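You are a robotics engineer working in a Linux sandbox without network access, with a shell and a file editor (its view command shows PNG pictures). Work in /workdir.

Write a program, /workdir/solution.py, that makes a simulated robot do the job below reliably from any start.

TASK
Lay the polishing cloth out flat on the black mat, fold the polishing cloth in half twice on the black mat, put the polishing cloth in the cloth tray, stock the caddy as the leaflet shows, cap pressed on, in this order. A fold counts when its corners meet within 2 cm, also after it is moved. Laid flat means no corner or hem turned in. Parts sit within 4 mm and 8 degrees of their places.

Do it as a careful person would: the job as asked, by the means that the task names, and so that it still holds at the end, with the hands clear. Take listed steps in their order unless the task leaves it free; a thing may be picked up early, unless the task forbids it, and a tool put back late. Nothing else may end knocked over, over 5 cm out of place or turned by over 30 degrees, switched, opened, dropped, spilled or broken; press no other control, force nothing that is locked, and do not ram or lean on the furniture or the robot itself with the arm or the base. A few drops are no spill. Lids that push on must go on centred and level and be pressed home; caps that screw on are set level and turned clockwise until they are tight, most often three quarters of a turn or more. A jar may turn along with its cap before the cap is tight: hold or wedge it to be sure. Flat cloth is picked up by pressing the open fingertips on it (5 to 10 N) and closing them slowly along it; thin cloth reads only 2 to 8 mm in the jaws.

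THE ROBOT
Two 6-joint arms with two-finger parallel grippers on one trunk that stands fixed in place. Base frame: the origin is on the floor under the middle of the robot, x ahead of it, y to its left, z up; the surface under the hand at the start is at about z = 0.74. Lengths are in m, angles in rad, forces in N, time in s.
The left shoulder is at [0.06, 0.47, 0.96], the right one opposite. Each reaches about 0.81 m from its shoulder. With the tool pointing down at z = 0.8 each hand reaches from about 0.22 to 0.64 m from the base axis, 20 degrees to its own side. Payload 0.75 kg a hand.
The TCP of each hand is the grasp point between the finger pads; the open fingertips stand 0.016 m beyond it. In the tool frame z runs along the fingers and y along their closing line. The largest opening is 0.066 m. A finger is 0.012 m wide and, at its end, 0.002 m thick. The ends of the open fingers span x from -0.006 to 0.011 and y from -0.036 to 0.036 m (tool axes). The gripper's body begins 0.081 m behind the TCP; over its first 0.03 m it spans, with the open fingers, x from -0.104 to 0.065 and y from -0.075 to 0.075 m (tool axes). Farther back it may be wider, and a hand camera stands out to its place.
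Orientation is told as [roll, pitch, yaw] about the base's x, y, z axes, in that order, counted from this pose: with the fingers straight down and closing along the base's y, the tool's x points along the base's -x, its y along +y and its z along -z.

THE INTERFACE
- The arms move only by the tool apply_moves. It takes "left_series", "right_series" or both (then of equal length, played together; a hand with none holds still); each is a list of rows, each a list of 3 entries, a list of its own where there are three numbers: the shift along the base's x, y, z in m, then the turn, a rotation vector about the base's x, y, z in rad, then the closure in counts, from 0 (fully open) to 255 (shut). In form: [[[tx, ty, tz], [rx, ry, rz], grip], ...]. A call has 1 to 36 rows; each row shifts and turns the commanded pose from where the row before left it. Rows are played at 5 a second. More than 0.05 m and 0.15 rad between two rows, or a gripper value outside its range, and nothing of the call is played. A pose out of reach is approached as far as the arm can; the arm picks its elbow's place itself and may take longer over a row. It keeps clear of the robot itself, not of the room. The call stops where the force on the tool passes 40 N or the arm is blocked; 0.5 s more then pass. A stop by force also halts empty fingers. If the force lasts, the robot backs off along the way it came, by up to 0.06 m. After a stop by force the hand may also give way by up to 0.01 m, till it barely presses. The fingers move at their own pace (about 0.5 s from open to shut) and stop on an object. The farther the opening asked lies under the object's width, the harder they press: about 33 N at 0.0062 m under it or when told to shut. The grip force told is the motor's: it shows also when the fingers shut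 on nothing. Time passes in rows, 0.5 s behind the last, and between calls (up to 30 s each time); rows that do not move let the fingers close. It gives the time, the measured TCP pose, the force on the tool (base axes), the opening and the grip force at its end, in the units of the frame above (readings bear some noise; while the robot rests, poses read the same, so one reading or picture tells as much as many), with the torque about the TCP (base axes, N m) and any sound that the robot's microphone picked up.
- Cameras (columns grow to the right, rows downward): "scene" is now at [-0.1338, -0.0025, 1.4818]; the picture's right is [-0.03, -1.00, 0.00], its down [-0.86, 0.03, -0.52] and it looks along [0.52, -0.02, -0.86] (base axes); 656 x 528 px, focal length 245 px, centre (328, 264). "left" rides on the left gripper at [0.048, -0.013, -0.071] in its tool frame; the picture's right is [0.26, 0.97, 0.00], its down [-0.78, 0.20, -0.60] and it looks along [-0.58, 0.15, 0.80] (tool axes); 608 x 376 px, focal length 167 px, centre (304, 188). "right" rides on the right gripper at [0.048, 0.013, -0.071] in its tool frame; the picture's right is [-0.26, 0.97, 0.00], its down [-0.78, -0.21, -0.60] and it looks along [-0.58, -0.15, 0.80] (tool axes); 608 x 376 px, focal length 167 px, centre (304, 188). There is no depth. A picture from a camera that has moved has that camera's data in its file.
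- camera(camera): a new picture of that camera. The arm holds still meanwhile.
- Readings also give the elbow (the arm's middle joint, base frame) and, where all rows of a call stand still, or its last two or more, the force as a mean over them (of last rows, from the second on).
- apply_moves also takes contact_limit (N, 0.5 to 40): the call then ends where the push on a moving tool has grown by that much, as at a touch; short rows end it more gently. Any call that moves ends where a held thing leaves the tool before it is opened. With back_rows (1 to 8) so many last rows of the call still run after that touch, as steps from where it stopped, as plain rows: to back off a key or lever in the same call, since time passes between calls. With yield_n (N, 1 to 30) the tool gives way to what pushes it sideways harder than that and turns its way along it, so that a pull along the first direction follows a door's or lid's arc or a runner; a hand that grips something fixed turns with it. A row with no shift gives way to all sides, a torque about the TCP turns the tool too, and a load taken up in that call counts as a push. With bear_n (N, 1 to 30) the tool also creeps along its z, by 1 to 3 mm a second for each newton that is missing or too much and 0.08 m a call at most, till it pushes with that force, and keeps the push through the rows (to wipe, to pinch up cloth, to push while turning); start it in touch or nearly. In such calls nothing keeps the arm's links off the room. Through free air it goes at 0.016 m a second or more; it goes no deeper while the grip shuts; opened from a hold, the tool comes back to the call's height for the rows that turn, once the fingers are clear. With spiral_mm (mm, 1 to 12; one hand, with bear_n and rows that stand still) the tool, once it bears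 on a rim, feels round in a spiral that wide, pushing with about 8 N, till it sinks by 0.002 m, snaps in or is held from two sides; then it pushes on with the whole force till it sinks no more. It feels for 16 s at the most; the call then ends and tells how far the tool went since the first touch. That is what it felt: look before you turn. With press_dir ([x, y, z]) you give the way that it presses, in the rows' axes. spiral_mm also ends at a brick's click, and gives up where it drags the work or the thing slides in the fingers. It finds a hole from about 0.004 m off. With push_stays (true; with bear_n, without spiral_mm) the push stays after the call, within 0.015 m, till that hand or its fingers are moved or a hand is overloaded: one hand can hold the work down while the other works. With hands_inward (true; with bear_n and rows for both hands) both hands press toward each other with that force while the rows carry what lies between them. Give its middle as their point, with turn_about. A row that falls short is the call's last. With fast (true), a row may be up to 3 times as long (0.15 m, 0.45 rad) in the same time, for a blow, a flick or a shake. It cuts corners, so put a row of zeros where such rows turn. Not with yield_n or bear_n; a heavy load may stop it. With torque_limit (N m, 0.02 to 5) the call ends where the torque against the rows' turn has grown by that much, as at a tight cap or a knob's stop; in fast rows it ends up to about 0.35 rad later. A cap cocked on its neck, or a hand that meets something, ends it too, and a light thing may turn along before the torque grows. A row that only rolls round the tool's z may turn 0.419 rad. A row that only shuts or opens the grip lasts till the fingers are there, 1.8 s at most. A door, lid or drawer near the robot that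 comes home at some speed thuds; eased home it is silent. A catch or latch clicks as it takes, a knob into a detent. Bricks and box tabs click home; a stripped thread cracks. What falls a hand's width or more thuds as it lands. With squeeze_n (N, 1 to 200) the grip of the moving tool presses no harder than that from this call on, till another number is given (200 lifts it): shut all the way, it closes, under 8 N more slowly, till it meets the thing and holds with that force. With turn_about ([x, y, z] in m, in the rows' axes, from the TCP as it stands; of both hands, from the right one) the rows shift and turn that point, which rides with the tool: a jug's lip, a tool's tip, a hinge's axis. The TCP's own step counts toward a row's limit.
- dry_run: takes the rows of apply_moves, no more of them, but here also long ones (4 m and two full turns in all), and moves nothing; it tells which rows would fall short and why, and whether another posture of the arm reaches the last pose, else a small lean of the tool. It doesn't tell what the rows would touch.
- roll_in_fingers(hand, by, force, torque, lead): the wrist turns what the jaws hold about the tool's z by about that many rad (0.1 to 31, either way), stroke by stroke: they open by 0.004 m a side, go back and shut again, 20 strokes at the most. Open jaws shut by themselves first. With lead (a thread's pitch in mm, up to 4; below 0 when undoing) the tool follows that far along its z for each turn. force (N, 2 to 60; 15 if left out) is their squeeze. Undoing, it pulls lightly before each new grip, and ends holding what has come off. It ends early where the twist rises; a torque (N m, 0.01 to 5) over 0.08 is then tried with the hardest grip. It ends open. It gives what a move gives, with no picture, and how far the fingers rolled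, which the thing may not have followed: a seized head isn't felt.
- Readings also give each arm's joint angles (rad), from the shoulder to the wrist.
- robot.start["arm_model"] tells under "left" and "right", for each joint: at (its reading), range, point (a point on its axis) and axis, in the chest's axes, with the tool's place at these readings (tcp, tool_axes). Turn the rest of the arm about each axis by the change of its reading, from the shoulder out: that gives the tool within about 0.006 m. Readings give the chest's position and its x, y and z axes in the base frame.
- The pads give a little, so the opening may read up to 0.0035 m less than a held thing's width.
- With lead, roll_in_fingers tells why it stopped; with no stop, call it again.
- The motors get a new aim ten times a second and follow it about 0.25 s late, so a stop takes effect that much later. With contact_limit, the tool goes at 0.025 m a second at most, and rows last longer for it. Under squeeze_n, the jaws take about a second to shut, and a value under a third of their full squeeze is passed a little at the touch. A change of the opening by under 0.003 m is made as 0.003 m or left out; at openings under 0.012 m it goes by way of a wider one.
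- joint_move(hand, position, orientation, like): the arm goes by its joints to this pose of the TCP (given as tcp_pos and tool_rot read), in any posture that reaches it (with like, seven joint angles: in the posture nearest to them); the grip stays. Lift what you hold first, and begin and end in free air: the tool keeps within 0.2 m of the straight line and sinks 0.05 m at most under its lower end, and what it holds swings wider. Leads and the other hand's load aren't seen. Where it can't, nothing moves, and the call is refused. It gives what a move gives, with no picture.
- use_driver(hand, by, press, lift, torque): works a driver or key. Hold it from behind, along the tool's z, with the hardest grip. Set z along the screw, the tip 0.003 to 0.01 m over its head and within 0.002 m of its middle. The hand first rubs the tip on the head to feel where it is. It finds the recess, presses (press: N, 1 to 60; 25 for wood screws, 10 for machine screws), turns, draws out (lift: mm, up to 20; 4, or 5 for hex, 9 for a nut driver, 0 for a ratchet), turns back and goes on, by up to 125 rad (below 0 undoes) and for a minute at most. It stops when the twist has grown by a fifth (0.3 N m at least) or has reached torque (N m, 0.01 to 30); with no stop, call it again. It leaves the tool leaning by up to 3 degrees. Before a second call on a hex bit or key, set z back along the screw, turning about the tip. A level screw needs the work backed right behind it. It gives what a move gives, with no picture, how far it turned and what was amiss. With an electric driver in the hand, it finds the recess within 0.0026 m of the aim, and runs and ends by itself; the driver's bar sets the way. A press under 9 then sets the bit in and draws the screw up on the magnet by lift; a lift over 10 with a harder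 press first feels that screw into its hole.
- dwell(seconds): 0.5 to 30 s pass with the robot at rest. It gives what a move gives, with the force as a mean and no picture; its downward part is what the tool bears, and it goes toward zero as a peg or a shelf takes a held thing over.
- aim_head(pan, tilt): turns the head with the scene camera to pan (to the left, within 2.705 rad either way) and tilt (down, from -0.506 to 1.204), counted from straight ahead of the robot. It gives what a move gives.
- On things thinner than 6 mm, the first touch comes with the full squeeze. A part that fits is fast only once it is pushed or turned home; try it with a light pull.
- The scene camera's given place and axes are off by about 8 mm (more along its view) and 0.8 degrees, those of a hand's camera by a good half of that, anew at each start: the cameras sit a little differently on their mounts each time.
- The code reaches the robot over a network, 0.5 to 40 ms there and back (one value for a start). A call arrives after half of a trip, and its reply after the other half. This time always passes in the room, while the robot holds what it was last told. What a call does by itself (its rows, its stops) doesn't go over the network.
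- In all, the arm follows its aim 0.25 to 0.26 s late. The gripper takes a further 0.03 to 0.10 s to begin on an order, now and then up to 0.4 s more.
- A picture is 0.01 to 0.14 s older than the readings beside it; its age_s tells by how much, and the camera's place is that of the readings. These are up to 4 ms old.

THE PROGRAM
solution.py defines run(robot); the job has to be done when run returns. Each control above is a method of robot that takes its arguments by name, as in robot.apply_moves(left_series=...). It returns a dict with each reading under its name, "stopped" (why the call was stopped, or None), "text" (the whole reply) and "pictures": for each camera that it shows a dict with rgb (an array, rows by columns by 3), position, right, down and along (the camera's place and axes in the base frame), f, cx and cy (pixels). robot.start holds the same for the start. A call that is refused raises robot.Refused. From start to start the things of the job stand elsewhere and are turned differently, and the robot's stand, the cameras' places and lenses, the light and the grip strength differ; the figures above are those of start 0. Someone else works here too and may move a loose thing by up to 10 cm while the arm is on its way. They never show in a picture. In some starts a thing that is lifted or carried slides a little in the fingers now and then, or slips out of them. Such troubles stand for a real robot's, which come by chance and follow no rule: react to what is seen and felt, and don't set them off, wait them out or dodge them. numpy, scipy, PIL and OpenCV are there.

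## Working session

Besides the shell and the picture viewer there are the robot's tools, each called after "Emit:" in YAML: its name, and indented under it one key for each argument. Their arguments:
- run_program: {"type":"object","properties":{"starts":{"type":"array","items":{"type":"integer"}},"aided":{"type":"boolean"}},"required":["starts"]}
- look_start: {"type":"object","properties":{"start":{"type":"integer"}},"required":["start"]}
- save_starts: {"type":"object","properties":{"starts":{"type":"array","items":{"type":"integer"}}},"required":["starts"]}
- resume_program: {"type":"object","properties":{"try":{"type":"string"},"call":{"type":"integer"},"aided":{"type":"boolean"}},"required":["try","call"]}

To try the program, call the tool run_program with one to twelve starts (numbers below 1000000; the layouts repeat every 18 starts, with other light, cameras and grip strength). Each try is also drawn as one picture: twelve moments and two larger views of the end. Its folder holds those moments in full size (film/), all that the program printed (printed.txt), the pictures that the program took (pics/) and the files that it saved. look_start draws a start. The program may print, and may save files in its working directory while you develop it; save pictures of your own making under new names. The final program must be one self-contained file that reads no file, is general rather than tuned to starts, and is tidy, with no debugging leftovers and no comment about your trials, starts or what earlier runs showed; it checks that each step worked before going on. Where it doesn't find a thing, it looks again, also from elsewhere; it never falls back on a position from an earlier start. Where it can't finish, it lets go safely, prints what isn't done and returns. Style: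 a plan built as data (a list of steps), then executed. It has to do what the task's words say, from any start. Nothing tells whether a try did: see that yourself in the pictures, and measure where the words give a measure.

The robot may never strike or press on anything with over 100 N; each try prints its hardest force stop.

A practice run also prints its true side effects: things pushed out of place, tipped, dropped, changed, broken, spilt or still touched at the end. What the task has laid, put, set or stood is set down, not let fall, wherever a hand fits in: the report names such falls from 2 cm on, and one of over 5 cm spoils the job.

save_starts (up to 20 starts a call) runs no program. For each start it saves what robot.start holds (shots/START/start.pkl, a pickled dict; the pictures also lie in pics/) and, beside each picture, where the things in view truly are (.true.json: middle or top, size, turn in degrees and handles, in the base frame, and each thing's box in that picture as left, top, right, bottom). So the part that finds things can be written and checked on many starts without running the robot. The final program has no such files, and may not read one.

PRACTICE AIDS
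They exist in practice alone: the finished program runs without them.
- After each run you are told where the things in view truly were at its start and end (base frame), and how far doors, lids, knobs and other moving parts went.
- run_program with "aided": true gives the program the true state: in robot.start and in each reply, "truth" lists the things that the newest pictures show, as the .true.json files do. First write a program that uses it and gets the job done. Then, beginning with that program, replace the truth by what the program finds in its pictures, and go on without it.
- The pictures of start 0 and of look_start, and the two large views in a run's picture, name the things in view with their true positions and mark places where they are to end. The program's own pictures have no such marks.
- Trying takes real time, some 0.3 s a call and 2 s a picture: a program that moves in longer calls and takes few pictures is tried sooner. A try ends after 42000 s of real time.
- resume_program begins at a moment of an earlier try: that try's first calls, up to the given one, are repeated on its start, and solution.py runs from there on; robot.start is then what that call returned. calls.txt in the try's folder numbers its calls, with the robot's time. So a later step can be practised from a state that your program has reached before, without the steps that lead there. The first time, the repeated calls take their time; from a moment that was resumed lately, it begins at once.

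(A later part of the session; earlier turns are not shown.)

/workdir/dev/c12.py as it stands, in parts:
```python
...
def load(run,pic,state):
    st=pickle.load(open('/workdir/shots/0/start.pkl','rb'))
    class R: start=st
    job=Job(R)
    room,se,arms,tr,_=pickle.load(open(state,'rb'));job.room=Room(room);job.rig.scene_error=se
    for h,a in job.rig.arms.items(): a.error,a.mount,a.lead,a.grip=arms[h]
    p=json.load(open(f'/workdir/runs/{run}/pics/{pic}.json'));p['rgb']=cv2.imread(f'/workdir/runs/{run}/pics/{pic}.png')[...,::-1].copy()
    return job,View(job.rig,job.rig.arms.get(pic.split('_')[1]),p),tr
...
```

Emit:
run_program:
  starts: [597,598,599,600,601,602,603,604,605,606,607,608]
  aided: true

```text
start 597: the program ran to its end; ended at 696 s after 487 calls; force stops 0; side effects: none; picture: runs/158_start597/film.png
truly, at the start (base frame, m): polishing cloth middle [0.396, 0.272, 0.743], its own corners [[0.224, 0.409, 0.741], [0.261, 0.109, 0.743], [0.56, 0.15, 0.751], [0.527, 0.436, 0.741]], 100% lying open; black mat top [0.455, -0.05, 0.742], turned -90.0 degrees; cloth tray top [0.388, -0.415, 0.744], turned -90.0 degrees; cleaning caddy middle [0.555, 0.283, 0.756], turned -100.0 degrees; dropper bottle middle [0.709, -0.347, 0.78], turned -117.0 degrees; dust blower middle [0.411, -0.589, 0.797], turned 131.0 degrees; swab tube middle [0.656, -0.523, 0.78], turned -160.0 degrees; dropper cap middle [0.55, -0.29, 0.75], turned 29.0 degrees; cloth tray middle [0.388, -0.415, 0.752], turned -90.0 degrees
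truly, at the end (base frame, m): polishing cloth middle [0.396, -0.414, 0.748], its own corners [[0.322, -0.337, 0.748], [0.334, -0.339, 0.745], [0.337, -0.336, 0.747], [0.324, -0.339, 0.747]], 27% lying open; black mat top [0.455, -0.05, 0.742], turned -90.0 degrees; cloth tray top [0.388, -0.415, 0.744], turned -90.0 degrees; cleaning caddy middle [0.554, 0.284, 0.756], turned -99.0 degrees; dropper bottle middle [0.564, 0.337, 0.792], turned -88.0 degrees; dust blower middle [0.553, 0.28, 0.809], turned 40.0 degrees; swab tube middle [0.545, 0.226, 0.792], turned -159.0 degrees; dropper cap middle [0.564, 0.337, 0.826], turned -15.0 degrees; cloth tray middle [0.388, -0.415, 0.752], turned -90.0 degrees
V0 | F-1,1,-5,4 | flat4 | 135 130 | 136 133 | turn@131 8,7 | t-1/7 | dz-1.4 | s0.2 | f2@231 x 5 -5 3 y -2 10 4 W16 | w8.0 | tray@261 x 3 -10 -12 y 3 0 2 W15 | nozzle 0 | END ttle[2, 1, 0]  cap[2, 1, 0] ower[0, 0, 0] tube[0, 0, 0] | []

start 598: the program ran to its end; ended at 862 s after 597 calls; force stops 0; side effects: none; picture: runs/158_start598/film.png
truly, at the start (base frame, m): polishing cloth middle [0.359, 0.364, 0.74], its own corners [[0.184, 0.476, 0.708], [0.245, 0.184, 0.741], [0.538, 0.256, 0.742], [0.463, 0.548, 0.741]], 100% lying open; black mat top [0.455, -0.05, 0.742], turned -90.0 degrees; cloth tray top [0.405, -0.406, 0.744], turned -100.0 degrees; cleaning caddy middle [0.551, 0.295, 0.756], turned 95.0 degrees; dropper bottle middle [0.582, -0.495, 0.78], turned 120.0 degrees; dust blower middle [0.616, -0.421, 0.797], turned -32.0 degrees; swab tube middle [0.551, -0.568, 0.78], turned 48.0 degrees; dropper cap middle [0.608, -0.346, 0.75], turned 62.0 degrees; cloth tray middle [0.405, -0.406, 0.752], turned -100.0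 degrees
truly, at the end (base frame, m): polishing cloth middle [0.415, -0.406, 0.749], its own corners [[0.358, -0.324, 0.751], [0.369, -0.314, 0.745], [0.371, -0.312, 0.75], [0.363, -0.325, 0.749]], 28% lying open; black mat top [0.455, -0.05, 0.742], turned -90.0 degrees; cloth tray top [0.405, -0.406, 0.744], turned -100.0 degrees; cleaning caddy middle [0.551, 0.297, 0.756], turned 97.0 degrees; dropper bottle middle [0.558, 0.243, 0.792], turned 117.0 degrees; dust blower middle [0.552, 0.3, 0.809], turned -2.0 degrees; swab tube middle [0.544, 0.354, 0.792], turned 79.0 degrees; dropper cap middle [0.558, 0.243, 0.826], turned 150.0 degrees; cloth tray middle [0.405, -0.406, 0.752], turned -100.0 degrees
Looking again for the dropper cap: the cap is not where it was.
V0 | hover 0.76 [0, 0, 0] | F-1,0,-10,7 | F0,-5,-10,7 | F-7,-2,-1,0 | flat6 | 132 116 | 135 134 | turn@185 9,4 | t-1/8 | dz-1.1 | s0.0 | f2@291 x 4 -9 -1 y -1 2 -1 W13 | w3.3 | tray@323 x 2 -6 -11 y 2 -11 -10 W18 | hover 0.81 [0, 1, 0] | nozzle 1 | END ttle[1, -2, 0]  cap[1, -2, 0] ower[2, -1, 0] tube[0, -1, 0] | []

start 599: the program ran to its end; ended at 785 s after 516 calls; force stops 0; side effects: none; picture: runs/158_start599/film.png
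truly, at the start (base frame, m): polishing cloth middle [0.409, 0.319, 0.741], its own corners [[0.254, 0.477, 0.741], [0.251, 0.175, 0.741], [0.555, 0.167, 0.742], [0.558, 0.467, 0.741]], 100% lying open; black mat top [0.455, -0.05, 0.742], turned -90.0 degrees; cloth tray top [0.38, -0.397, 0.744], turned -94.0 degrees; cleaning caddy middle [0.594, 0.324, 0.756], turned 98.0 degrees; dropper bottle middle [0.705, -0.269, 0.78], turned 14.0 degrees; dust blower middle [0.714, -0.375, 0.797], turned 174.0 degrees; swab tube middle [0.567, -0.531, 0.78], turned 108.0 degrees; dropper cap middle [0.612, -0.306, 0.75], turned 33.0 degrees; cloth tray middle [0.38, -0.397, 0.752], turned -94.0 degrees
truly, at the end (base frame, m): polishing cloth middle [0.375, -0.402, 0.749], its own corners [[0.312, -0.325, 0.75], [0.308, -0.327, 0.745], [0.307, -0.325, 0.748], [0.309, -0.326, 0.749]], 27% lying open; black mat top [0.455, -0.05, 0.742], turned -90.0 degrees; cloth tray top [0.38, -0.397, 0.744], turned -94.0 degrees; cleaning caddy middle [0.596, 0.324, 0.756], turned 96.0 degrees; dropper bottle middle [0.601, 0.272, 0.792], turned 53.0 degrees; dust blower middle [0.596, 0.328, 0.809], turned -112.0 degrees; swab tube middle [0.59, 0.382, 0.792], turned 108.0 degrees; dropper cap middle [0.601, 0.272, 0.826], turned 148.0 degrees; cloth tray middle [0.38, -0.397, 0.752], turned -94.0 degrees
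V0 | F0,-6,-6,6 | F1,-2,-7,8 | F-6,-1,-3,5 | flat6 | 137 130 | 135 134 | turn@159 6,5 | t-1/6 | dz-1.9 | s0.0 | f2@265 x 5 2 2 y 2 1 -10 W13 | w7.3 | tray@296 x -1 1 4 y 2 1 2 W7 | BT4@ower | BT4@tube | SPIRAL [1, 0, -3] | nozzle 1 | END ttle[-1, 1, 0]  cap[-1, 1, 0] ower[0, 0, 0] tube[0, 0, 0] | []

start 600: the program ran to its end; ended at 793 s after 524 calls; force stops 0; side effects: none; picture: runs/158_start600/film.png
truly, at the start (base frame, m): polishing cloth middle [0.333, 0.284, 0.739], its own corners [[0.195, 0.444, 0.712], [0.194, 0.141, 0.707], [0.476, 0.131, 0.744], [0.481, 0.433, 0.741]], 100% lying open; black mat top [0.455, -0.05, 0.742], turned -90.0 degrees; cloth tray top [0.365, -0.395, 0.744], turned -90.0 degrees; cleaning caddy middle [0.591, 0.314, 0.756], turned 40.0 degrees; dropper bottle middle [0.611, -0.399, 0.78], turned -141.0 degrees; dust blower middle [0.501, -0.579, 0.797], turned -57.0 degrees; swab tube middle [0.602, -0.299, 0.78], turned -66.0 degrees; dropper cap middle [0.647, -0.464, 0.75], turned -48.0 degrees; cloth tray middle [0.365, -0.395, 0.752], turned -90.0 degrees
truly, at the end (base frame, m): polishing cloth middle [0.375, -0.393, 0.749], its own corners [[0.315, -0.313, 0.75], [0.311, -0.313, 0.745], [0.312, -0.312, 0.747], [0.313, -0.314, 0.749]], 27% lying open; black mat top [0.455, -0.05, 0.742], turned -90.0 degrees; cloth tray top [0.365, -0.395, 0.744], turned -90.0 degrees; cleaning caddy middle [0.591, 0.314, 0.756], turned 40.0 degrees; dropper bottle middle [0.551, 0.28, 0.792], turned -138.0 degrees; dust blower middle [0.595, 0.317, 0.809], turned 135.0 degrees; swab tube middle [0.635, 0.352, 0.792], turned -72.0 degrees; dropper cap middle [0.551, 0.28, 0.826], turned -31.0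 degrees; cloth tray middle [0.365, -0.395, 0.752], turned -90.0 degrees
Looking again for the dust blower: a part slipped out of the fingers.
V0 | F1,2,-4,5 | flat4 | 128 131 | 134 134 | turn@127 5,2 | t-4/8 | dz-2.6 | s0.0 | f2@229 x 2 -4 0 y 1 1 -8 W10 | w9.5 | tray@259 x 1 2 4 y 1 -1 0 W6 | BT90@ower | nozzle 1 | END ttle[0, 0, 0]  cap[0, 0, 0] ower[1, 0, 0] tube[-1, 0, 0] | []

start 601: the program ran to its end; ended at 796 s after 526 calls; force stops 0; side effects: none; picture: runs/158_start601/film.png
truly, at the start (base frame, m): polishing cloth middle [0.383, 0.274, 0.742], its own corners [[0.263, 0.46, 0.741], [0.201, 0.164, 0.74], [0.495, 0.096, 0.744], [0.547, 0.388, 0.775]], 100% lying open; black mat top [0.455, -0.05, 0.742], turned -90.0 degrees; cloth tray top [0.373, -0.416, 0.744], turned -93.0 degrees; cleaning caddy middle [0.571, 0.316, 0.756], turned 100.0 degrees; dropper bottle middle [0.59, -0.338, 0.78], turned 133.0 degrees; dust blower middle [0.572, -0.589, 0.797], turned -32.0 degrees; swab tube middle [0.599, -0.509, 0.78], turned -102.0 degrees; dropper cap middle [0.652, -0.345, 0.75], turned -81.0 degrees; cloth tray middle [0.373, -0.416, 0.752], turned -93.0 degrees
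truly, at the end (base frame, m): polishing cloth middle [0.392, -0.413, 0.749], its own corners [[0.333, -0.329, 0.75], [0.334, -0.336, 0.745], [0.334, -0.332, 0.747], [0.33, -0.332, 0.749]], 27% lying open; black mat top [0.455, -0.05, 0.742], turned -90.0 degrees; cloth tray top [0.373, -0.416, 0.744], turned -93.0 degrees; cleaning caddy middle [0.571, 0.316, 0.756], turned 100.0 degrees; dropper bottle middle [0.582, 0.264, 0.792], turned 149.0 degrees; dust blower middle [0.57, 0.322, 0.81], turned 14.0 degrees; swab tube middle [0.561, 0.374, 0.792], turned -102.0 degrees; dropper cap middle [0.582, 0.264, 0.826], turned 12.0 degrees; cloth tray middle [0.373, -0.416, 0.752], turned -93.0 degrees
   [call 509 stopped: stopped in row 10 (left hand): it sank and bears again, or is held from two sides; the commanded pose is now the measured one]
V0 | F2,1,-1,-2 | F0,-2,0,2 | F0,-2,-2,1 | flat6 | 136 129 | 127 132 | turn@157 6,4 | t-2/7 | dz-1.5 | s0.1 | f2@260 x 4 1 10 y 2 6 -3 W13 | w7.6 | tray@292 x 0 -4 -1 y 4 4 7 W9 | BT4@ower | BT4@tube | SPIRAL [0, -1, -3] | BT4@tube | nozzle 3 | END ttle[2, 0, 0]  cap[2, 0, 0] ower[0, 2, 1] t4 tube[0, 0, 0] | []

start 602: the program ran to its end; ended at 797 s after 549 calls; force stops 0; side effects: none; picture: runs/158_start602/film.png
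truly, at the start (base frame, m): polishing cloth middle [0.363, 0.347, 0.741], its own corners [[0.224, 0.52, 0.741], [0.193, 0.219, 0.736], [0.493, 0.181, 0.742], [0.525, 0.482, 0.741]], 100% lying open; black mat top [0.455, -0.05, 0.742], turned -90.0 degrees; cloth tray top [0.375, -0.396, 0.744], turned -87.0 degrees; cleaning caddy middle [0.609, 0.339, 0.756], turned 52.0 degrees; dropper bottle middle [0.566, -0.418, 0.78], turned 56.0 degrees; dust blower middle [0.505, -0.565, 0.797], turned -72.0 degrees; swab tube middle [0.727, -0.376, 0.78], turned 8.0 degrees; dropper cap middle [0.556, -0.346, 0.75], turned 36.0 degrees; cloth tray middle [0.375, -0.396, 0.752], turned -87.0 degrees
truly, at the end (base frame, m): polishing cloth middle [0.383, -0.4, 0.749], its own corners [[0.31, -0.327, 0.752], [0.318, -0.327, 0.745], [0.317, -0.325, 0.747], [0.314, -0.322, 0.749]], 27% lying open; black mat top [0.455, -0.05, 0.742], turned -90.0 degrees; cloth tray top [0.375, -0.396, 0.744], turned -87.0 degrees; cleaning caddy middle [0.609, 0.339, 0.756], turned 52.0 degrees; dropper bottle middle [0.577, 0.297, 0.792], turned 56.0 degrees; dust blower middle [0.613, 0.342, 0.809], turned 33.0 degrees; swab tube middle [0.644, 0.385, 0.792], turned 68.0 degrees; dropper cap middle [0.577, 0.297, 0.826], turned -15.0 degrees; cloth tray middle [0.375, -0.396, 0.752], turned -87.0 degrees
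Looking again for the dropper cap: the cap is not where it was.
V0 | F-1,3,-7,8 | F1,1,-4,3 | flat6 | 135 129 | 136 133 | turn@161 4,3 | t-3/8 | dz-2.0 | s0.0 | f2@269 x 1 3 2 y 2 5 -5 W12 | w3.4 | tray@299 x -1 -4 -8 y 2 5 0 W11 | nozzle 1 | END ttle[1, 0, 0]  cap[1, 0, 0] ower[1, -1, 0] tube[-1, 0, 0] | []

start 603: the program ran to its end; ended at 728 s after 486 calls; force stops 0; side effects: none; picture: runs/158_start603/film.png
truly, at the start (base frame, m): polishing cloth middle [0.35, 0.335, 0.74], its own corners [[0.223, 0.517, 0.741], [0.19, 0.22, 0.706], [0.468, 0.161, 0.743], [0.521, 0.458, 0.741]], 100% lying open; black mat top [0.455, -0.05, 0.742], turned -90.0 degrees; cloth tray top [0.394, -0.402, 0.744], turned -95.0 degrees; cleaning caddy middle [0.578, 0.24, 0.756], turned -138.0 degrees; dropper bottle middle [0.579, -0.333, 0.78], turned -178.0 degrees; dust blower middle [0.579, -0.467, 0.797], turned 62.0 degrees; swab tube middle [0.652, -0.556, 0.78], turned -134.0 degrees; dropper cap middle [0.582, -0.547, 0.75], turned -125.0 degrees; cloth tray middle [0.394, -0.402, 0.752], turned -95.0 degrees
truly, at the end (base frame, m): polishing cloth middle [0.405, -0.402, 0.749], its own corners [[0.343, -0.32, 0.751], [0.344, -0.319, 0.745], [0.349, -0.319, 0.748], [0.345, -0.323, 0.748]], 27% lying open; black mat top [0.455, -0.05, 0.742], turned -90.0 degrees; cloth tray top [0.394, -0.402, 0.744], turned -95.0 degrees; cleaning caddy middle [0.578, 0.24, 0.756], turned -138.0 degrees; dropper bottle middle [0.618, 0.276, 0.792], turned -178.0 degrees; dust blower middle [0.576, 0.237, 0.809], turned 91.0 degrees; swab tube middle [0.535, 0.202, 0.792], turned -104.0 degrees; dropper cap middle [0.618, 0.276, 0.826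], turned -21.0 degrees; cloth tray middle [0.394, -0.402, 0.752], turned -95.0 degrees
   [call 305 stopped: stopped in row 10 (left hand): it sank and bears again, or is held from two sides; the commanded pose is now the measured one]
   [call 469 stopped: stopped in row 10 (left hand): it sank and bears again, or is held from two sides; the commanded pose is now the measured one]
V0 | F2,2,-2,2 | flat4 | 137 133 | 135 134 | turn@130 4,8 | t-5/7 | dz-1.0 | s0.1 | f2@232 x 5 -3 5 y -5 -1 -17 W21 | w8.7 | tray@264 x 5 1 -1 y 0 -4 -1 W7 | SPIRAL [1, 0, -2] | SPIRAL [0, -1, -2] | nozzle 3 | END ttle[1, 1, 0]  cap[1, 1, 0] ower[1, 0, 0] tube[1, 1, 0] | []

start 604: the program ran to its end; ended at 899 s after 574 calls; force stops 0; side effects: none; picture: runs/158_start604/film.png
truly, at the start (base frame, m): polishing cloth middle [0.418, 0.292, 0.743], its own corners [[0.298, 0.476, 0.741], [0.238, 0.181, 0.741], [0.534, 0.117, 0.744], [0.588, 0.389, 0.744]], 100% lying open; black mat top [0.455, -0.05, 0.742], turned -90.0 degrees; cloth tray top [0.408, -0.408, 0.744], turned -95.0 degrees; cleaning caddy middle [0.598, 0.298, 0.756], turned 126.0 degrees; dropper bottle middle [0.617, -0.411, 0.78], turned 164.0 degrees; dust blower middle [0.481, -0.591, 0.797], turned -20.0 degrees; swab tube middle [0.666, -0.576, 0.78], turned 98.0 degrees; dropper cap middle [0.685, -0.323, 0.75], turned 83.0 degrees; cloth tray middle [0.408, -0.408, 0.752], turned -95.0 degrees
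truly, at the end (base frame, m): polishing cloth middle [0.418, -0.416, 0.749], its own corners [[0.345, -0.343, 0.751], [0.368, -0.331, 0.745], [0.366, -0.326, 0.749], [0.357, -0.339, 0.748]], 28% lying open; black mat top [0.455, -0.05, 0.742], turned -90.0 degrees; cloth tray top [0.408, -0.408, 0.744], turned -95.0 degrees; cleaning caddy middle [0.596, 0.298, 0.756], turned 128.0 degrees; dropper bottle middle [0.628, 0.256, 0.792], turned 166.0 degrees; dust blower middle [0.593, 0.3, 0.809], turned -103.0 degrees; swab tube middle [0.559, 0.344, 0.792], turned 155.0 degrees; dropper cap middle [0.628, 0.256, 0.826], turned 136.0 degrees; cloth tray middle [0.408, -0.408, 0.752], turned -95.0 degrees
Looking again for the dust blower: a part slipped out of the fingers.
V0 | F0,-11,-3,2 | F2,-3,0,-1 | F-2,1,-6,3 | flat6 | 138 133 | 136 133 | turn@158 6,6 | t-3/7 | dz-1.6 | s0.3 | f2@266 x 4 -5 -4 y 4 7 1 W10 | w3.6 | tray@296 x -2 -11 -23 y 5 -8 -12 W27 | BT90@ower | SPIRAL [1, 1, -2] | nozzle 2 | END ttle[-1, 0, 0]  cap[-1, 0, 0] ower[0, -2, 0] tube[-1, 0, 0] | []

start 605: the program ran to its end; ended at 740 s after 485 calls; force stops 0; side effects: none; picture: runs/158_start605/film.png
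truly, at the start (base frame, m): polishing cloth middle [0.35, 0.292, 0.74], its own corners [[0.216, 0.469, 0.741], [0.188, 0.169, 0.713], [0.475, 0.123, 0.742], [0.516, 0.422, 0.741]], 100% lying open; black mat top [0.455, -0.1, 0.742], turned -90.0 degrees; cloth tray top [0.373, -0.461, 0.744], turned -88.0 degrees; cleaning caddy middle [0.615, 0.242, 0.756], turned -178.0 degrees; dropper bottle middle [0.527, -0.577, 0.78], turned 100.0 degrees; dust blower middle [0.695, -0.478, 0.797], turned -38.0 degrees; swab tube middle [0.597, -0.456, 0.78], turned -54.0 degrees; dropper cap middle [0.632, -0.402, 0.75], turned -170.0 degrees; cloth tray middle [0.373, -0.461, 0.752], turned -88.0 degrees
truly, at the end (base frame, m): polishing cloth middle [0.379, -0.461, 0.749], its own corners [[0.309, -0.384, 0.754], [0.302, -0.394, 0.745], [0.304, -0.389, 0.747], [0.311, -0.39, 0.749]], 25% lying open; black mat top [0.455, -0.1, 0.742], turned -90.0 degrees; cloth tray top [0.373, -0.461, 0.744], turned -88.0 degrees; cleaning caddy middle [0.615, 0.242, 0.756], turned -178.0 degrees; dropper bottle middle [0.667, 0.244, 0.792], turned 99.0 degrees; dust blower middle [0.612, 0.241, 0.809], turned 7.0 degrees; swab tube middle [0.558, 0.241, 0.792], turned -52.0 degrees; dropper cap middle [0.667, 0.244, 0.826], turned 14.0 degrees; cloth tray middle [0.373, -0.461, 0.752], turned -88.0 degrees
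V0 | F2,4,-4,5 | flat4 | 138 132 | 132 134 | turn@134 6,6 | t-4/8 | dz-2.0 | s0.2 | f2@239 x 6 2 7 y -2 -5 -15 W18 | w8.7 | tray@269 x 2 9 7 y 5 4 10 W15 | nozzle 3 | END ttle[-1, 0, 0]  cap[-1, 0, 0] ower[1, -1, 0] tube[2, 1, 0] | []

start 606: the program ran to its end; ended at 801 s after 542 calls; force stops 0; side effects: none; picture: runs/158_start606/film.png
truly, at the start (base frame, m): polishing cloth middle [0.349, 0.283, 0.74], its own corners [[0.189, 0.424, 0.716], [0.208, 0.123, 0.741], [0.51, 0.147, 0.742], [0.481, 0.448, 0.741]], 100% lying open; black mat top [0.455, -0.1, 0.742], turned -90.0 degrees; cloth tray top [0.368, -0.452, 0.744], turned -88.0 degrees; cleaning caddy middle [0.593, 0.322, 0.756], turned -171.0 degrees; dropper bottle middle [0.646, -0.459, 0.78], turned 123.0 degrees; dust blower middle [0.528, -0.578, 0.797], turned 176.0 degrees; swab tube middle [0.45, -0.627, 0.78], turned -31.0 degrees; dropper cap middle [0.686, -0.524, 0.75], turned -96.0 degrees; cloth tray middle [0.368, -0.452, 0.752], turned -88.0 degrees
truly, at the end (base frame, m): polishing cloth middle [0.367, -0.464, 0.75], its own corners [[0.303, -0.396, 0.754], [0.298, -0.386, 0.745], [0.298, -0.384, 0.747], [0.296, -0.397, 0.749]], 26% lying open; black mat top [0.455, -0.1, 0.742], turned -90.0 degrees; cloth tray top [0.368, -0.452, 0.744], turned -88.0 degrees; cleaning caddy middle [0.593, 0.322, 0.756], turned -171.0 degrees; dropper bottle middle [0.645, 0.331, 0.792], turned 123.0 degrees; dust blower middle [0.59, 0.322, 0.809], turned -143.0 degrees; swab tube middle [0.536, 0.314, 0.792], turned -6.0 degrees; dropper cap middle [0.645, 0.331, 0.826], turned 34.0 degrees; cloth tray middle [0.368, -0.452, 0.752], turned -88.0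 degrees
V0 | F-4,-1,-1,-2 | F-2,-1,0,-7 | F-4,2,-7,-2 | flat7 | 136 123 | 104 134 | turn@183 3,2 | t-1/5 | dz-2.0 | s0.2 | f2@288 x 2 -11 -7 y 2 -1 -16 W23 | w3.1 | tray@318 x 0 -2 5 y 2 -11 -10 W15 | nozzle 1 | END ttle[0, 1, 0]  cap[0, 1, 0] ower[1, 1, 0] tube[1, 1, 0] | []

start 607: the program ran to its end; ended at 796 s after 544 calls; force stops 0; side effects: none; picture: runs/158_start607/film.png
truly, at the start (base frame, m): polishing cloth middle [0.355, 0.367, 0.74], its own corners [[0.24, 0.557, 0.741], [0.191, 0.264, 0.702], [0.462, 0.185, 0.742], [0.533, 0.479, 0.741]], 100% lying open; black mat top [0.455, -0.05, 0.742], turned -90.0 degrees; cloth tray top [0.408, -0.308, 0.745], turned 87.0 degrees; cleaning caddy middle [0.537, 0.284, 0.756], turned -101.0 degrees; dropper bottle middle [0.512, -0.464, 0.78], turned 158.0 degrees; dust blower middle [0.656, -0.552, 0.797], turned 6.0 degrees; swab tube middle [0.441, -0.505, 0.78], turned -87.0 degrees; dropper cap middle [0.684, -0.435, 0.75], turned 91.0 degrees; cloth tray middle [0.408, -0.308, 0.753], turned 87.0 degrees
truly, at the end (base frame, m): polishing cloth middle [0.406, -0.314, 0.751], its own corners [[0.34, -0.233, 0.754], [0.338, -0.249, 0.747], [0.337, -0.245, 0.749], [0.34, -0.231, 0.751]], 27% lying open; black mat top [0.455, -0.05, 0.742], turned -90.0 degrees; cloth tray top [0.408, -0.308, 0.745], turned 87.0 degrees; cleaning caddy middle [0.536, 0.284, 0.756], turned -102.0 degrees; dropper bottle middle [0.546, 0.337, 0.792], turned 156.0 degrees; dust blower middle [0.535, 0.28, 0.809], turned 25.0 degrees; swab tube middle [0.524, 0.227, 0.792], turned -88.0 degrees; dropper cap middle [0.546, 0.337, 0.826], turned 180.0 degrees; cloth tray middle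 [0.408, -0.308, 0.753], turned 87.0 degrees
V0 | hover 0.82 [1, 0, 0] | F1,-1,1,2 | flat4 | 136 120 | 134 133 | turn@159 4,4 | t-4/6 | dz-2.9 | s0.0 | f2@266 x 4 16 19 y 2 1 -7 W21 | w3.0 | tray@296 x -1 2 2 y 4 18 16 W19 | hover 0.82 [0, 0, 0] | nozzle 0 | END ttle[-1, 1, 0]  cap[-1, 1, 0] ower[0, 0, 0] tube[0, 0, 0] | []

start 608: the program ran to its end; ended at 787 s after 539 calls; force stops 0; side effects: none; picture: runs/158_start608/film.png
truly, at the start (base frame, m): polishing cloth middle [0.339, 0.299, 0.74], its own corners [[0.195, 0.463, 0.726], [0.191, 0.161, 0.712], [0.479, 0.142, 0.745], [0.492, 0.444, 0.741]], 100% lying open; black mat top [0.455, -0.05, 0.742], turned -90.0 degrees; cloth tray top [0.373, -0.397, 0.744], turned -94.0 degrees; cleaning caddy middle [0.558, 0.228, 0.757], turned 66.0 degrees; dropper bottle middle [0.442, -0.601, 0.78], turned -68.0 degrees; dust blower middle [0.59, -0.461, 0.797], turned 141.0 degrees; swab tube middle [0.623, -0.374, 0.78], turned 97.0 degrees; dropper cap middle [0.529, -0.528, 0.75], turned -117.0 degrees; cloth tray middle [0.373, -0.397, 0.752], turned -94.0 degrees
truly, at the end (base frame, m): polishing cloth middle [0.382, -0.393, 0.749], its own corners [[0.322, -0.316, 0.75], [0.325, -0.308, 0.745], [0.325, -0.305, 0.748], [0.322, -0.314, 0.748]], 27% lying open; black mat top [0.455, -0.05, 0.742], turned -90.0 degrees; cloth tray top [0.373, -0.397, 0.744], turned -94.0 degrees; cleaning caddy middle [0.554, 0.225, 0.757], turned 62.0 degrees; dropper bottle middle [0.53, 0.179, 0.794], turned -173.0 degrees; dust blower middle [0.557, 0.23, 0.81], turned 142.0 degrees; swab tube middle [0.582, 0.277, 0.793], turned 97.0 degrees; dropper cap middle [0.53, 0.18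, 0.828], turned -30.0 degrees; cloth tray middle [0.373, -0.397, 0.752], turned -94.0 degrees
V0 | F0,2,-5,4 | flat4 | hover 0.80 [0, 0, 0] | 134 130 | 135 131 | turn@153 4,4 | t-2/6 | dz-1.8 | s0.2 | f2@263 x 3 -6 -4 y 1 3 -5 W10 | w10.0 | tray@292 x 0 -3 -3 y 3 -6 -8 W12 | hover 0.83 [0, -1, 0] | SPIRAL [1, 0, -3] | nozzle 1 | END ttle[1, 1, 2]  cap[1, 2, 2] ower[1, 1, 1] tube[0, 0, 1] | []
```

```bash
cd /workdir; cat dev/r16.py; python3 dev/r16.py '158*'; python3 dev/r16.py '157*'
```

```text
# r16.py PATTERN...: change of the corners by the tray step, in the packet's frame
import sys,glob,pickle,numpy as np
sys.path.insert(0,'dev')
np.set_printoptions(precision=1,suppress=True,linewidth=200)
rows=[]
def rz(a): return np.array([[np.cos(a),-np.sin(a),0],[np.sin(a),np.cos(a),0],[0,0,1]])
for d in sorted(sum([glob.glob('runs/'+p) for p in sys.argv[1:]],[])):
    try: R=pickle.load(open(d+'/res.pkl','rb'))
    except Exception: continue
    g=lambda tag,st=None:[r for r in R if r['tag']==tag and (st is None or r['stage']==st)]
    if not g('end','tray') or not g('end','f2') or d[-3:]=='504': continue
    c=lambda r:r['c'][[1,2,3,0]]*1e3
    tr=pickle.load(open(sorted(glob.glob(d+'/state*.pkl'))[-1],'rb'))[3]['cloth tray']
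    yaw=(np.radians(tr['yaw'])+np.pi/4)%(np.pi/2)-np.pi/4
    rel=lambda c:np.r_[c[2:,:2].mean(0)-c[:2,:2].mean(0),(c[3]-c[2])[:2],(c[1]-c[0])[:2]]
    e,p,t=c(g('end','f2')[-1]),c(g('picked')[-1]),c(g('end','tray')[-1])@rz(yaw+1.48)
    row=np.r_[rel(e),rel(p)-rel(e),rel(t)-rel(p),rel(t),g('picked')[-1]['w'][1]*1e3]; rows.append(row)
    print(d[-3:],' '.join('%3.0f'%v+(' |' if k%6==5 else '') for k,v in enumerate(row)))
print('f2: top-low, L4-L3, L2-L1 | pick | tow | tray | w'); print(np.mean(rows,0)); print(np.std(rows,0))
597  -3   8   8  -6   5  -2 |  -0  -1   1  -0   1  -0 |   2   5  -7   8  -3  -1 |  -2  12   2   2   3  -3 |   8
598  -7   1   8  -3   4  -1 |  -5   2  -7   4   0   0 |  -2   3  -1   4  -2  -0 | -14   6  -0   5   2  -1 |   3
599  -0  -6   0 -11   5   2 |   1   1   2   1  -0   0 |   0   2  -1   7  -3  -1 |   1  -3   1  -3   2   1 |   7
600  -3  -4   4  -9   2   1 |   1  -0   1   0   0  -1 |   2   2  -4   7  -1  -1 |  -1  -3   1  -2   1  -1 |  10
601   3   1   9  -9   4   2 |  -0  -0  -1  -0  -0   0 |   0   2  -5   6  -0  -1 |   3   3   3  -3   4   1 |   8
602   2  -1  -1 -10   1   2 |  -0   0  -0   1   0   0 |  -1   6  -4  13   1  -1 |   1   6  -5   4   2   1 |   3
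603  -2  -6   8 -16   5  -5 |   0   0   0   2   0   1 |  -1   8  -5  17  -4  -1 |  -3   2   3   2   1  -5 |   9
604  -7   2   1  -6   4   4 |  -6   2  -6   5   0  -1 |  -3  10  -1  12   1  -0 | -15  14  -6  11   5   3 |   4
605   2  -9   5 -10   6  -2 |   0   0   1   1  -0   1 |   3   2  -0  11  -1  -1 |   5  -7   6   2   5  -2 |   9
606 -10 -10   4 -15   2   2 |   1   0   1   0  -0  -0 |  -3   7  -4   8   0  -2 | -11  -2   1  -7   2   0 |   3
607  16  -4   3  -8   4   2 |  -0   1   0   0  -0  -0 |  -0   3  -5   8  -0  -0 |  15  -0  -2  -0   4   2 |   3
608  -7  -1   2  -8   3   1 |   0  -1   1  -0   0   1 |  -3   4  -5   8  -0  -2 |  -9   2  -2  -0   3   0 |  10
f2: top-low, L4-L3, L2-L1 | pick | tow | tray | w
[-1.3 -2.4  4.3 -9.2  3.7  0.5 -0.6  0.4 -0.6  1.2  0.1  0.1 -0.5  4.5 -3.5  9.1 -1.  -0.9 -2.4  2.5  0.2  1.   2.8 -0.3  6.3]
[6.4 4.8 3.3 3.5 1.4 2.4 2.2 0.9 2.8 1.6 0.3 0.6 1.9 2.5 2.1 3.3 1.5 0.5 8.3 5.9 3.3 4.4 1.3 2.  2.7]
546  -7  -5  -1  -9   4  -2 |   0   0   1   0   0   0 |  -3   6  -4  12   0  -1 | -10   1  -4   3   4  -3 |   9
547   2 -13   5 -11   5  -1 |   1  -0   0   1   0   1 |   3   2   1   5  -1   1 |   6 -11   6  -5   4   1 |  11
548  -5 -23   1 -10   4  -1 |   1   1  -0   1   1   1 | -11  11 -10  16  -3  -2 | -15 -10  -9   7   2  -2 |   3
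550  -1  -8   4  -9   5  -0 |   3  -0   2   1   1   1 |   0   3  -3   5  -0   1 |   3  -6   2  -3   6   2 |   3
557  -3   1   7  -6   4   4 |  -0  -0  -1  -0  -0  -0 |  -5   4  -7  10   2  -2 |  -8   5  -1   4   6   2 |   8
558   2  -8   8 -20   3   4 |   0  -0  -0   1   0   0 |  -5   7  -7  11   1  -2 |  -4  -1   1  -8   4   2 |   9
560  -5   2   2  -7   6   2 |   2  -1   3   0   0   0 |   3   0  -1   6  -3  -1 |  -1   2   4  -1   3   1 |  10
575  -2  -3   8 -14   7   2 |   1  -0   0  -1   1   0 |  -5   3  -4   6   0  -1 |  -7  -0   4  -9   8   1 |   8
576  -3   1   9  -7   3   2 |   0   0  -1  -0  -1  -0 |  -2   3  -2   7  -2  -1 |  -5   4   6  -0  -0   1 |  11
578 -14  -2   8 -15   4   3 |   0  -0  -1   1   1   0 |  -2   7  -7  10  -1  -1 | -16   4   0  -4   4   2 |   4
594  -7 -20   8 -19   6   0 |  -0   0  -0   1  -0   0 |  -7   8  -7  11  -3  -1 | -13 -11   1  -7   3  -1 |   4
596  -4 -20  15 -16   2   3 |  -0   0  -2   1   0  -0 |  -6   7  -8   9  -1   0 | -10 -12   6  -5   1   3 |   4
f2: top-low, L4-L3, L2-L1 | pick | tow | tray | w
[ -4.   -8.    6.2 -11.9   4.4   1.4   0.7  -0.    0.1   0.5   0.2   0.2  -3.4   5.2  -5.    8.9  -1.   -0.7  -6.8  -2.9   1.3  -2.4   3.7   0.9   6.9]
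[4.2 8.4 4.1 4.6 1.4 2.  1.  0.5 1.3 0.6 0.6 0.4 3.9 3.  3.2 3.1 1.5 0.9 6.7 6.5 4.4 4.7 2.2 1.7 3. ]
```

```bash
cd /workdir && cat dev/r15.py; python3 dev/r15.py '158*'; cat dev/tv.py; cat dev/st.py
```

```text
# r15.py PATTERN...: fold-2 error statistics
import sys,glob,pickle,numpy as np
np.set_printoptions(precision=1,suppress=True,linewidth=200)
rows=[]
for d in sorted(sum([glob.glob('runs/'+p) for p in sys.argv[1:]],[])):
    try: R=pickle.load(open(d+'/res.pkl','rb'))
    except Exception: continue
    g=lambda tag,st=None:[r for r in R if r['tag']==tag and (st is None or r['stage']==st)]
    if not g('end','f2') or not g('held'): continue
    c=lambda r:r['c'][[1,2,3,0]]*1e3
    b,s,h,e=g('before')[-1],g('spine')[-1],g('held')[-1],g('end','f2')[-1]
    W=lambda c:max(np.linalg.norm(p-q) for p in c for q in c)
    t=g('end','tray'); n=int(d.split('start')[1])
    tip=h['L']*1e3; low=c(e)[:2].mean(0)
    row=np.r_[(c(b)[1]-c(b)[0])[:2],(c(b)[3]-c(b)[2])[:2],(tip-c(s)[:2].mean(0))[:2],(low-c(s)[:2].mean(0))[:2],(c(e)[2]-tip)[:2],(c(e)[3]-tip)[:2],(c(e)[1]-c(e)[0])[:2],(c(e)[2]-low)[:2],(c(e)[3]-low)[:2],np.ptp(c(e)[:,2]),W(c(e)),W(c(t[-1])) if t else np.nan]
    rows.append((n%18 in (0,2,17),row))
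    print(d[5:8],n,'%2d'%(n%18),' '.join('%3.0f'%v+(' |' if k%2 and k<18 else '') for k,v in enumerate(row)))
print('           L2-L1    |L4-L3 bef|tip-low  |low moved|L3-tip   |L4-tip   |L2-L1 end|L3-low   |L4-low   | dz   W tray')
for cr in (False,True):
    a=np.array([r for k,r in rows if k==cr and r[-2]<45 and abs(r[0])<20])
    if len(a): print('crumpled' if cr else 'plain',len(a)); print(np.nanmean(a,0)); print(np.nanstd(a,0))
158 597  3   6  -3 |  -7   3 | -39 -38 |   5  -4 |  36  45 |  44  39 |   5  -2 |  -7  11 |   1   5 |   6  16  15
158 598  4   4   0 |  -8   4 | -44 -37 |   3  -3 |  35  37 |  43  34 |   4  -1 | -11   2 |  -3  -1 |   6  13  18
158 599  5   5   2 |  -5   4 | -38 -39 |   5   0 |  42  39 |  42  28 |   5   2 |  -0  -0 |  -0 -11 |   5  13   7
158 600  6   2  -1 |  -3   4 | -42 -39 |  -2  -2 |  35  38 |  39  29 |   2   1 |  -5   0 |  -1  -9 |   5  10   6
158 601  7   4   0 |  -5  -3 | -37 -36 |   7   1 |  43  42 |  52  33 |   4   2 |  -1   5 |   8  -4 |   5  13   9
158 602  8   2   2 |  -4   2 | -42 -38 |  -1  -1 |  43  42 |  42  31 |   1   2 |   2   4 |   2  -6 |  10  12  11
158 603  9   5  -6 |  -4   2 | -41 -41 |   3  -1 |  38  41 |  46  25 |   5  -5 |  -5   2 |   2 -15 |  11  21   7
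158 604 10   5   4 |  -6   2 | -36 -35 |   4  -1 |  33  39 |  34  33 |   4   4 |  -7   5 |  -6  -1 |   7  10  27
158 605 11   5  -3 |  -6   2 | -45 -38 |  -6   8 |  38  42 |  43  32 |   6  -2 |  -1  -4 |   4 -14 |   6  18  15
158 606 12   1   2 |  -1   3 | -44 -43 |   2   2 |  34  43 |  38  28 |   2   2 | -12  -2 |  -8 -17 |  14  23  15
158 607 13   4   2 |  -4   2 | -31 -37 |   4  -1 |  49  36 |  53  28 |   4   2 |  14   0 |  17  -8 |   4  21  19
158 608 14   3   2 |  -4   2 | -42 -39 |   1   2 |  35  44 |  37  36 |   3   1 |  -7   3 |  -6  -5 |   5  10  12
           L2-L1    |L4-L3 bef|tip-low  |low moved|L3-tip   |L4-tip   |L2-L1 end|L3-low   |L4-low   | dz   W tray
plain 12
[  3.8   0.1  -4.8   2.2 -40.  -38.4   2.    0.   38.6  40.6  42.8  31.3   3.7   0.5  -3.5   2.2   0.8  -7.1   7.   14.8  13.3]
[1.5 2.8 1.8 1.8 3.8 2.  3.5 2.9 4.8 2.7 5.4 3.8 1.4 2.4 6.7 3.7 6.5 6.2 2.9 4.6 5.9]
# tv.py RUN stage[,stage] cols half [tag]: top views centred on the cloth at the recorded stage ends
import sys,glob,json,os,cv2,pickle,numpy as np
run,stages,cols,half=sys.argv[1],sys.argv[2].split(','),int(sys.argv[3]),float(sys.argv[4]); ims=[]; N=1900//cols
for st in stages:
  for r in sorted(glob.glob(f'/workdir/runs/{run}')):
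    if not os.path.exists(r+'/res.pkl'): continue
    rec=[x for x in pickle.load(open(r+'/res.pkl','rb')) if x['stage']==st.split(':')[0] and x['tag']==(st+':end').split(':')[1]]
    if not rec: continue
    calls=[l.split() for l in open(r+'/calls.txt') if l.split() and l.split()[0].isdigit()]
    pics=sorted(glob.glob(r+'/pics/*.png'),key=lambda f:int(os.path.basename(f).split('_')[0]))
    n=sum(1 for c in calls if c[3].startswith('camera') and int(c[0])>rec[-1]['call']); f=pics[len(pics)-1-n]
    j=json.load(open(f[:-4]+'.json')); im=cv2.imread(f)
    def top(c,half,N):
        X,Y=np.meshgrid(np.linspace(c[0]+half,c[0]-half,N),np.linspace(c[1]+half,c[1]-half,N),indexing='ij'); P=np.dstack([X,Y,X*0+.747])-j['position']
        c3=P@np.array([j['right'],j['down'],j['along']]).T
        return cv2.remap(im,(c3[...,:2]/c3[...,2:]*j['f']+[j['cx']-.5,j['cy']-.5]).astype(np.float32),None,cv2.INTER_CUBIC),X,Y
    o,X,Y=top(rec[-1]['c'].mean(0),.25,100); o=o.astype(float); m=(o[...,1]>.64*o[...,2])&(o[...,1]<1.08*o[...,2])&(o[...,0]<.47*o[...,1])&(o[...,2]>60)
    o=top((np.median(X[m]),np.median(Y[m])),half,N)[0]; cv2.putText(o,r[-3:]+' '+st,(4,14),0,.45,(0,0,255),2); ims.append(o)
while len(ims)%cols: ims.append(ims[0]*0)
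cv2.imwrite('/workdir/v/a.png',np.vstack([np.hstack(ims[i:i+cols]) for i in range(0,len(ims),cols)]))
# st.py RUN tags: the three pictures taken at those probes, and the corners
import sys,glob,os,cv2,pickle,numpy as np
np.set_printoptions(precision=0,suppress=True,linewidth=200)
rows=[]
for r in sorted(glob.glob('/workdir/runs/'+sys.argv[1])):
    R=pickle.load(open(r+'/res.pkl','rb'))
    calls=[l.split() for l in open(r+'/calls.txt') if l.split() and l.split()[0].isdigit()]
    pics=sorted(glob.glob(r+'/pics/*.png'),key=lambda f:int(os.path.basename(f).split('_')[0]))
    for x in R:
        L=x.setdefault('L',globals().get('L')) if x['tag']!='shape' else globals().get('L')
        if x['stage'] in ('f2','tray') and x['tag'] not in ('shape','front','felt','in','mid6','before') and len(sys.argv)<4: print(r[-3:],'%6s'%x['tag'],x['L']*1e3,*((x['c'][[1,2,3,0]]-x['L']*[1,1,0]-[0,0,.742])*1e3))
        if x['tag'] in sys.argv[2].split(','):
            n=sum(1 for c in calls if c[3].startswith('camera') and int(c[0])>x['call']); k=len(pics)-1-n
            ims=[cv2.imread(f) for f in pics[k:k+3]]
            ims[0]=cv2.resize(ims[0][180:274,285:379],(376,376),interpolation=cv2.INTER_CUBIC)
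            cv2.putText(ims[0],r[-3:]+x['tag'],(4,14),0,.5,(0,0,255),2); rows.append(np.hstack(ims))
cv2.imwrite('/workdir/v/a.png',np.vstack(rows))
```

```bash
cd /workdir && cat > dev/r20.py <<'EOF'
# x budget of fold 2
import sys,glob,pickle,numpy as np
np.set_printoptions(precision=1,suppress=True,linewidth=200)
rows=[]
for d in sorted(sum([glob.glob('runs/'+p) for p in sys.argv[1:]],[])):
    try: R=pickle.load(open(d+'/res.pkl','rb'))
    except Exception: continue
    g=lambda tag,st=None:[r for r in R if r['tag']==tag and (st is None or r['stage']==st)]
    if not g('end','f2') or not g('held'): continue
    c=lambda r:r['c'][[1,2,3,0]][:,0]*1e3
    b,f,si,s,h,p,sm,e=g('before')[-1],g('front')[-1],g('sighted')[-1],g('spine')[-1],g('held')[-1],g('pinned')[-1],g('smooth')[-1],g('end','f2')[-1]
    row=[b['extra'][0][0]*1e3-c(b)[2:].min(), f['extra'][2][0]*1e3-c(b)[2:].mean(), f['extra'][0]*1e3, c(f)[2:].mean()-c(b)[2:].mean(), c(si)[2:].mean()-c(b)[2:].mean(),
         si['L'][0]*1e3-c(si)[2:].mean(), s['L'][0]*1e3-c(s)[2:].mean(),
         si['extra'][1][0]*1e3-c(si)[:2].max(), si['extra'][0][0]*1e3-c(si)[:2].max(), c(s)[:2].mean()-c(si)[:2].mean(), h['extra'][0]*1e3-c(s)[:2].mean(), h['L'][0]*1e3-h['extra'][0]*1e3,
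         c(h)[:2].mean()-c(s)[:2].mean(), c(h)[2:].mean()-h['L'][0]*1e3, (sm['L'][0]-h['L'][0])*1e3, c(e)[2:].mean()-c(h)[2:].mean(), c(e)[:2].mean()-c(h)[:2].mean(), c(e)[2:].mean()-c(e)[:2].mean()]
    rows.append(row); print(d[5:8],d[-3:],' '.join('%5.0f'%v for v in row))
print('       ',' '.join('%5s'%v for v in 'hNear mouth aside mvArc mvGrp flap flap2 hFar rFar mvLow goal miss lowFl flapH drift top low ERR'.split()))
a=np.array(rows); print('mean   ',' '.join('%5.1f'%v for v in a.mean(0))); print('sd     ',' '.join('%5.1f'%v for v in a.std(0))); print('corr   ',' '.join('%5.2f'%v for v in np.corrcoef(a.T)[-1]))
np.save('/tmp/a.npy',a)
EOF
python3 dev/r20.py '157*' '158*'
```

```text
157 546    -2    45    -0     5     9    43    43     1    -1     0   -45    -0     3    40    -0     2     1    -7
157 547    -2    44    -3     2     5    44    44    -1    -0    -0   -41    -0    -3    34     2     5    -1     2
157 548    -2    46    -4     4    16    33    36     3     2     0   -45    -1    -4    37     3     9     9    -5
157 550    -2    43    -5    -1     3    41    41     3    -1    -3   -42    -0     1    40     2     4     1    -1
157 557    -2    44    -0     5    -1    50    50     5     3     0   -42    -2     3    42     4     4     2    -3
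157 558    -2    44    -1     4     9    42    43     8     3    -2   -42     0    -1    37    -1     7     1     2
157 560    -2    43    -5    -1     8    40    40     8     3    -2   -36     1     3    31     1     3     0    -5
157 575    -2    42     0     3    11    42    41     4     1    -1   -41     0    -0    36    -1     1    -1    -2
157 576    -3    44     1     5     9    43    43     4     1    -1   -45     1     0    39     0     4     1    -3
157 578    -2    45    -3     2     9    43    43     5     3     0   -43     0     2    36     1    -6    -1   -14
157 594     1    44     0     4    14    36    35     6     3     1   -46    -0    -0    41    -0    -3    -1    -7
157 596    -2    43    -0     3    17    35    36     7     3    -2   -40    -0    -1    31     0     1    -4    -4
158 597    -3    43    -1     5     7    41    42     1    -0    -2   -39     1     4    39    -2     2     1    -3
158 598    -3    43    -1     2     9    41    42     4    -1     1   -44     0     2    36    -1     3     1    -7
158 599    -3    44    -1     4     6    43    44    -3     0     0   -38     0     5    37     0     5     0    -0
158 600     0    47    -4     1     9    40    42     1     2     0   -41    -0    -0    34     1     3    -1    -3
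158 601     2    44    -2     4     2    45    44    -1    -1    -5   -37    -1     2    41     3     7     5     3
158 602    -2    43    -3    -0     3    41    42     2     1    -1   -42    -0    -2    34     1     8     1     2
158 603    -2    44    -5    -2     9    40    41     2    -0     0   -40    -1     1    37     2     6     2    -2
158 604    -1    44    -3     4     8    40    40    -2     2    -1   -37     1     9    37    -3    -4    -5    -7
158 605     1    44    -4     1     6    39    39     3     1     2   -44    -1    -6    41     2    -0    -0     2
158 606     1    44    -1     4     8    41    41     4     1     1   -44    -1    -1    34     2     2     3   -10
158 607    -1    45    -4     1    -4    51    51    -4    -0    -5   -32     1     1    39     2    12     3    16
158 608    -2    45    -2     2    11    40    39     2     0     0   -42     0     0    36     1     1     1    -7
        hNear mouth aside mvArc mvGrp  flap flap2  hFar  rFar mvLow  goal  miss lowFl flapH drift   top   low   ERR
mean     -1.4  44.1  -2.4   2.4   7.6  41.4  41.6   2.6   1.0  -0.9 -41.2  -0.1   0.7  37.0   0.8   3.2   0.8  -2.7
sd        1.4   0.9   1.9   2.0   4.7   3.9   3.5   3.2   1.4   1.7   3.3   0.7   3.0   3.0   1.7   4.0   2.7   5.6
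corr     0.16  0.06 -0.25 -0.26 -0.65  0.48  0.53 -0.49 -0.33 -0.57  0.57  0.01 -0.20  0.23  0.36  0.73  0.18  1.00
```

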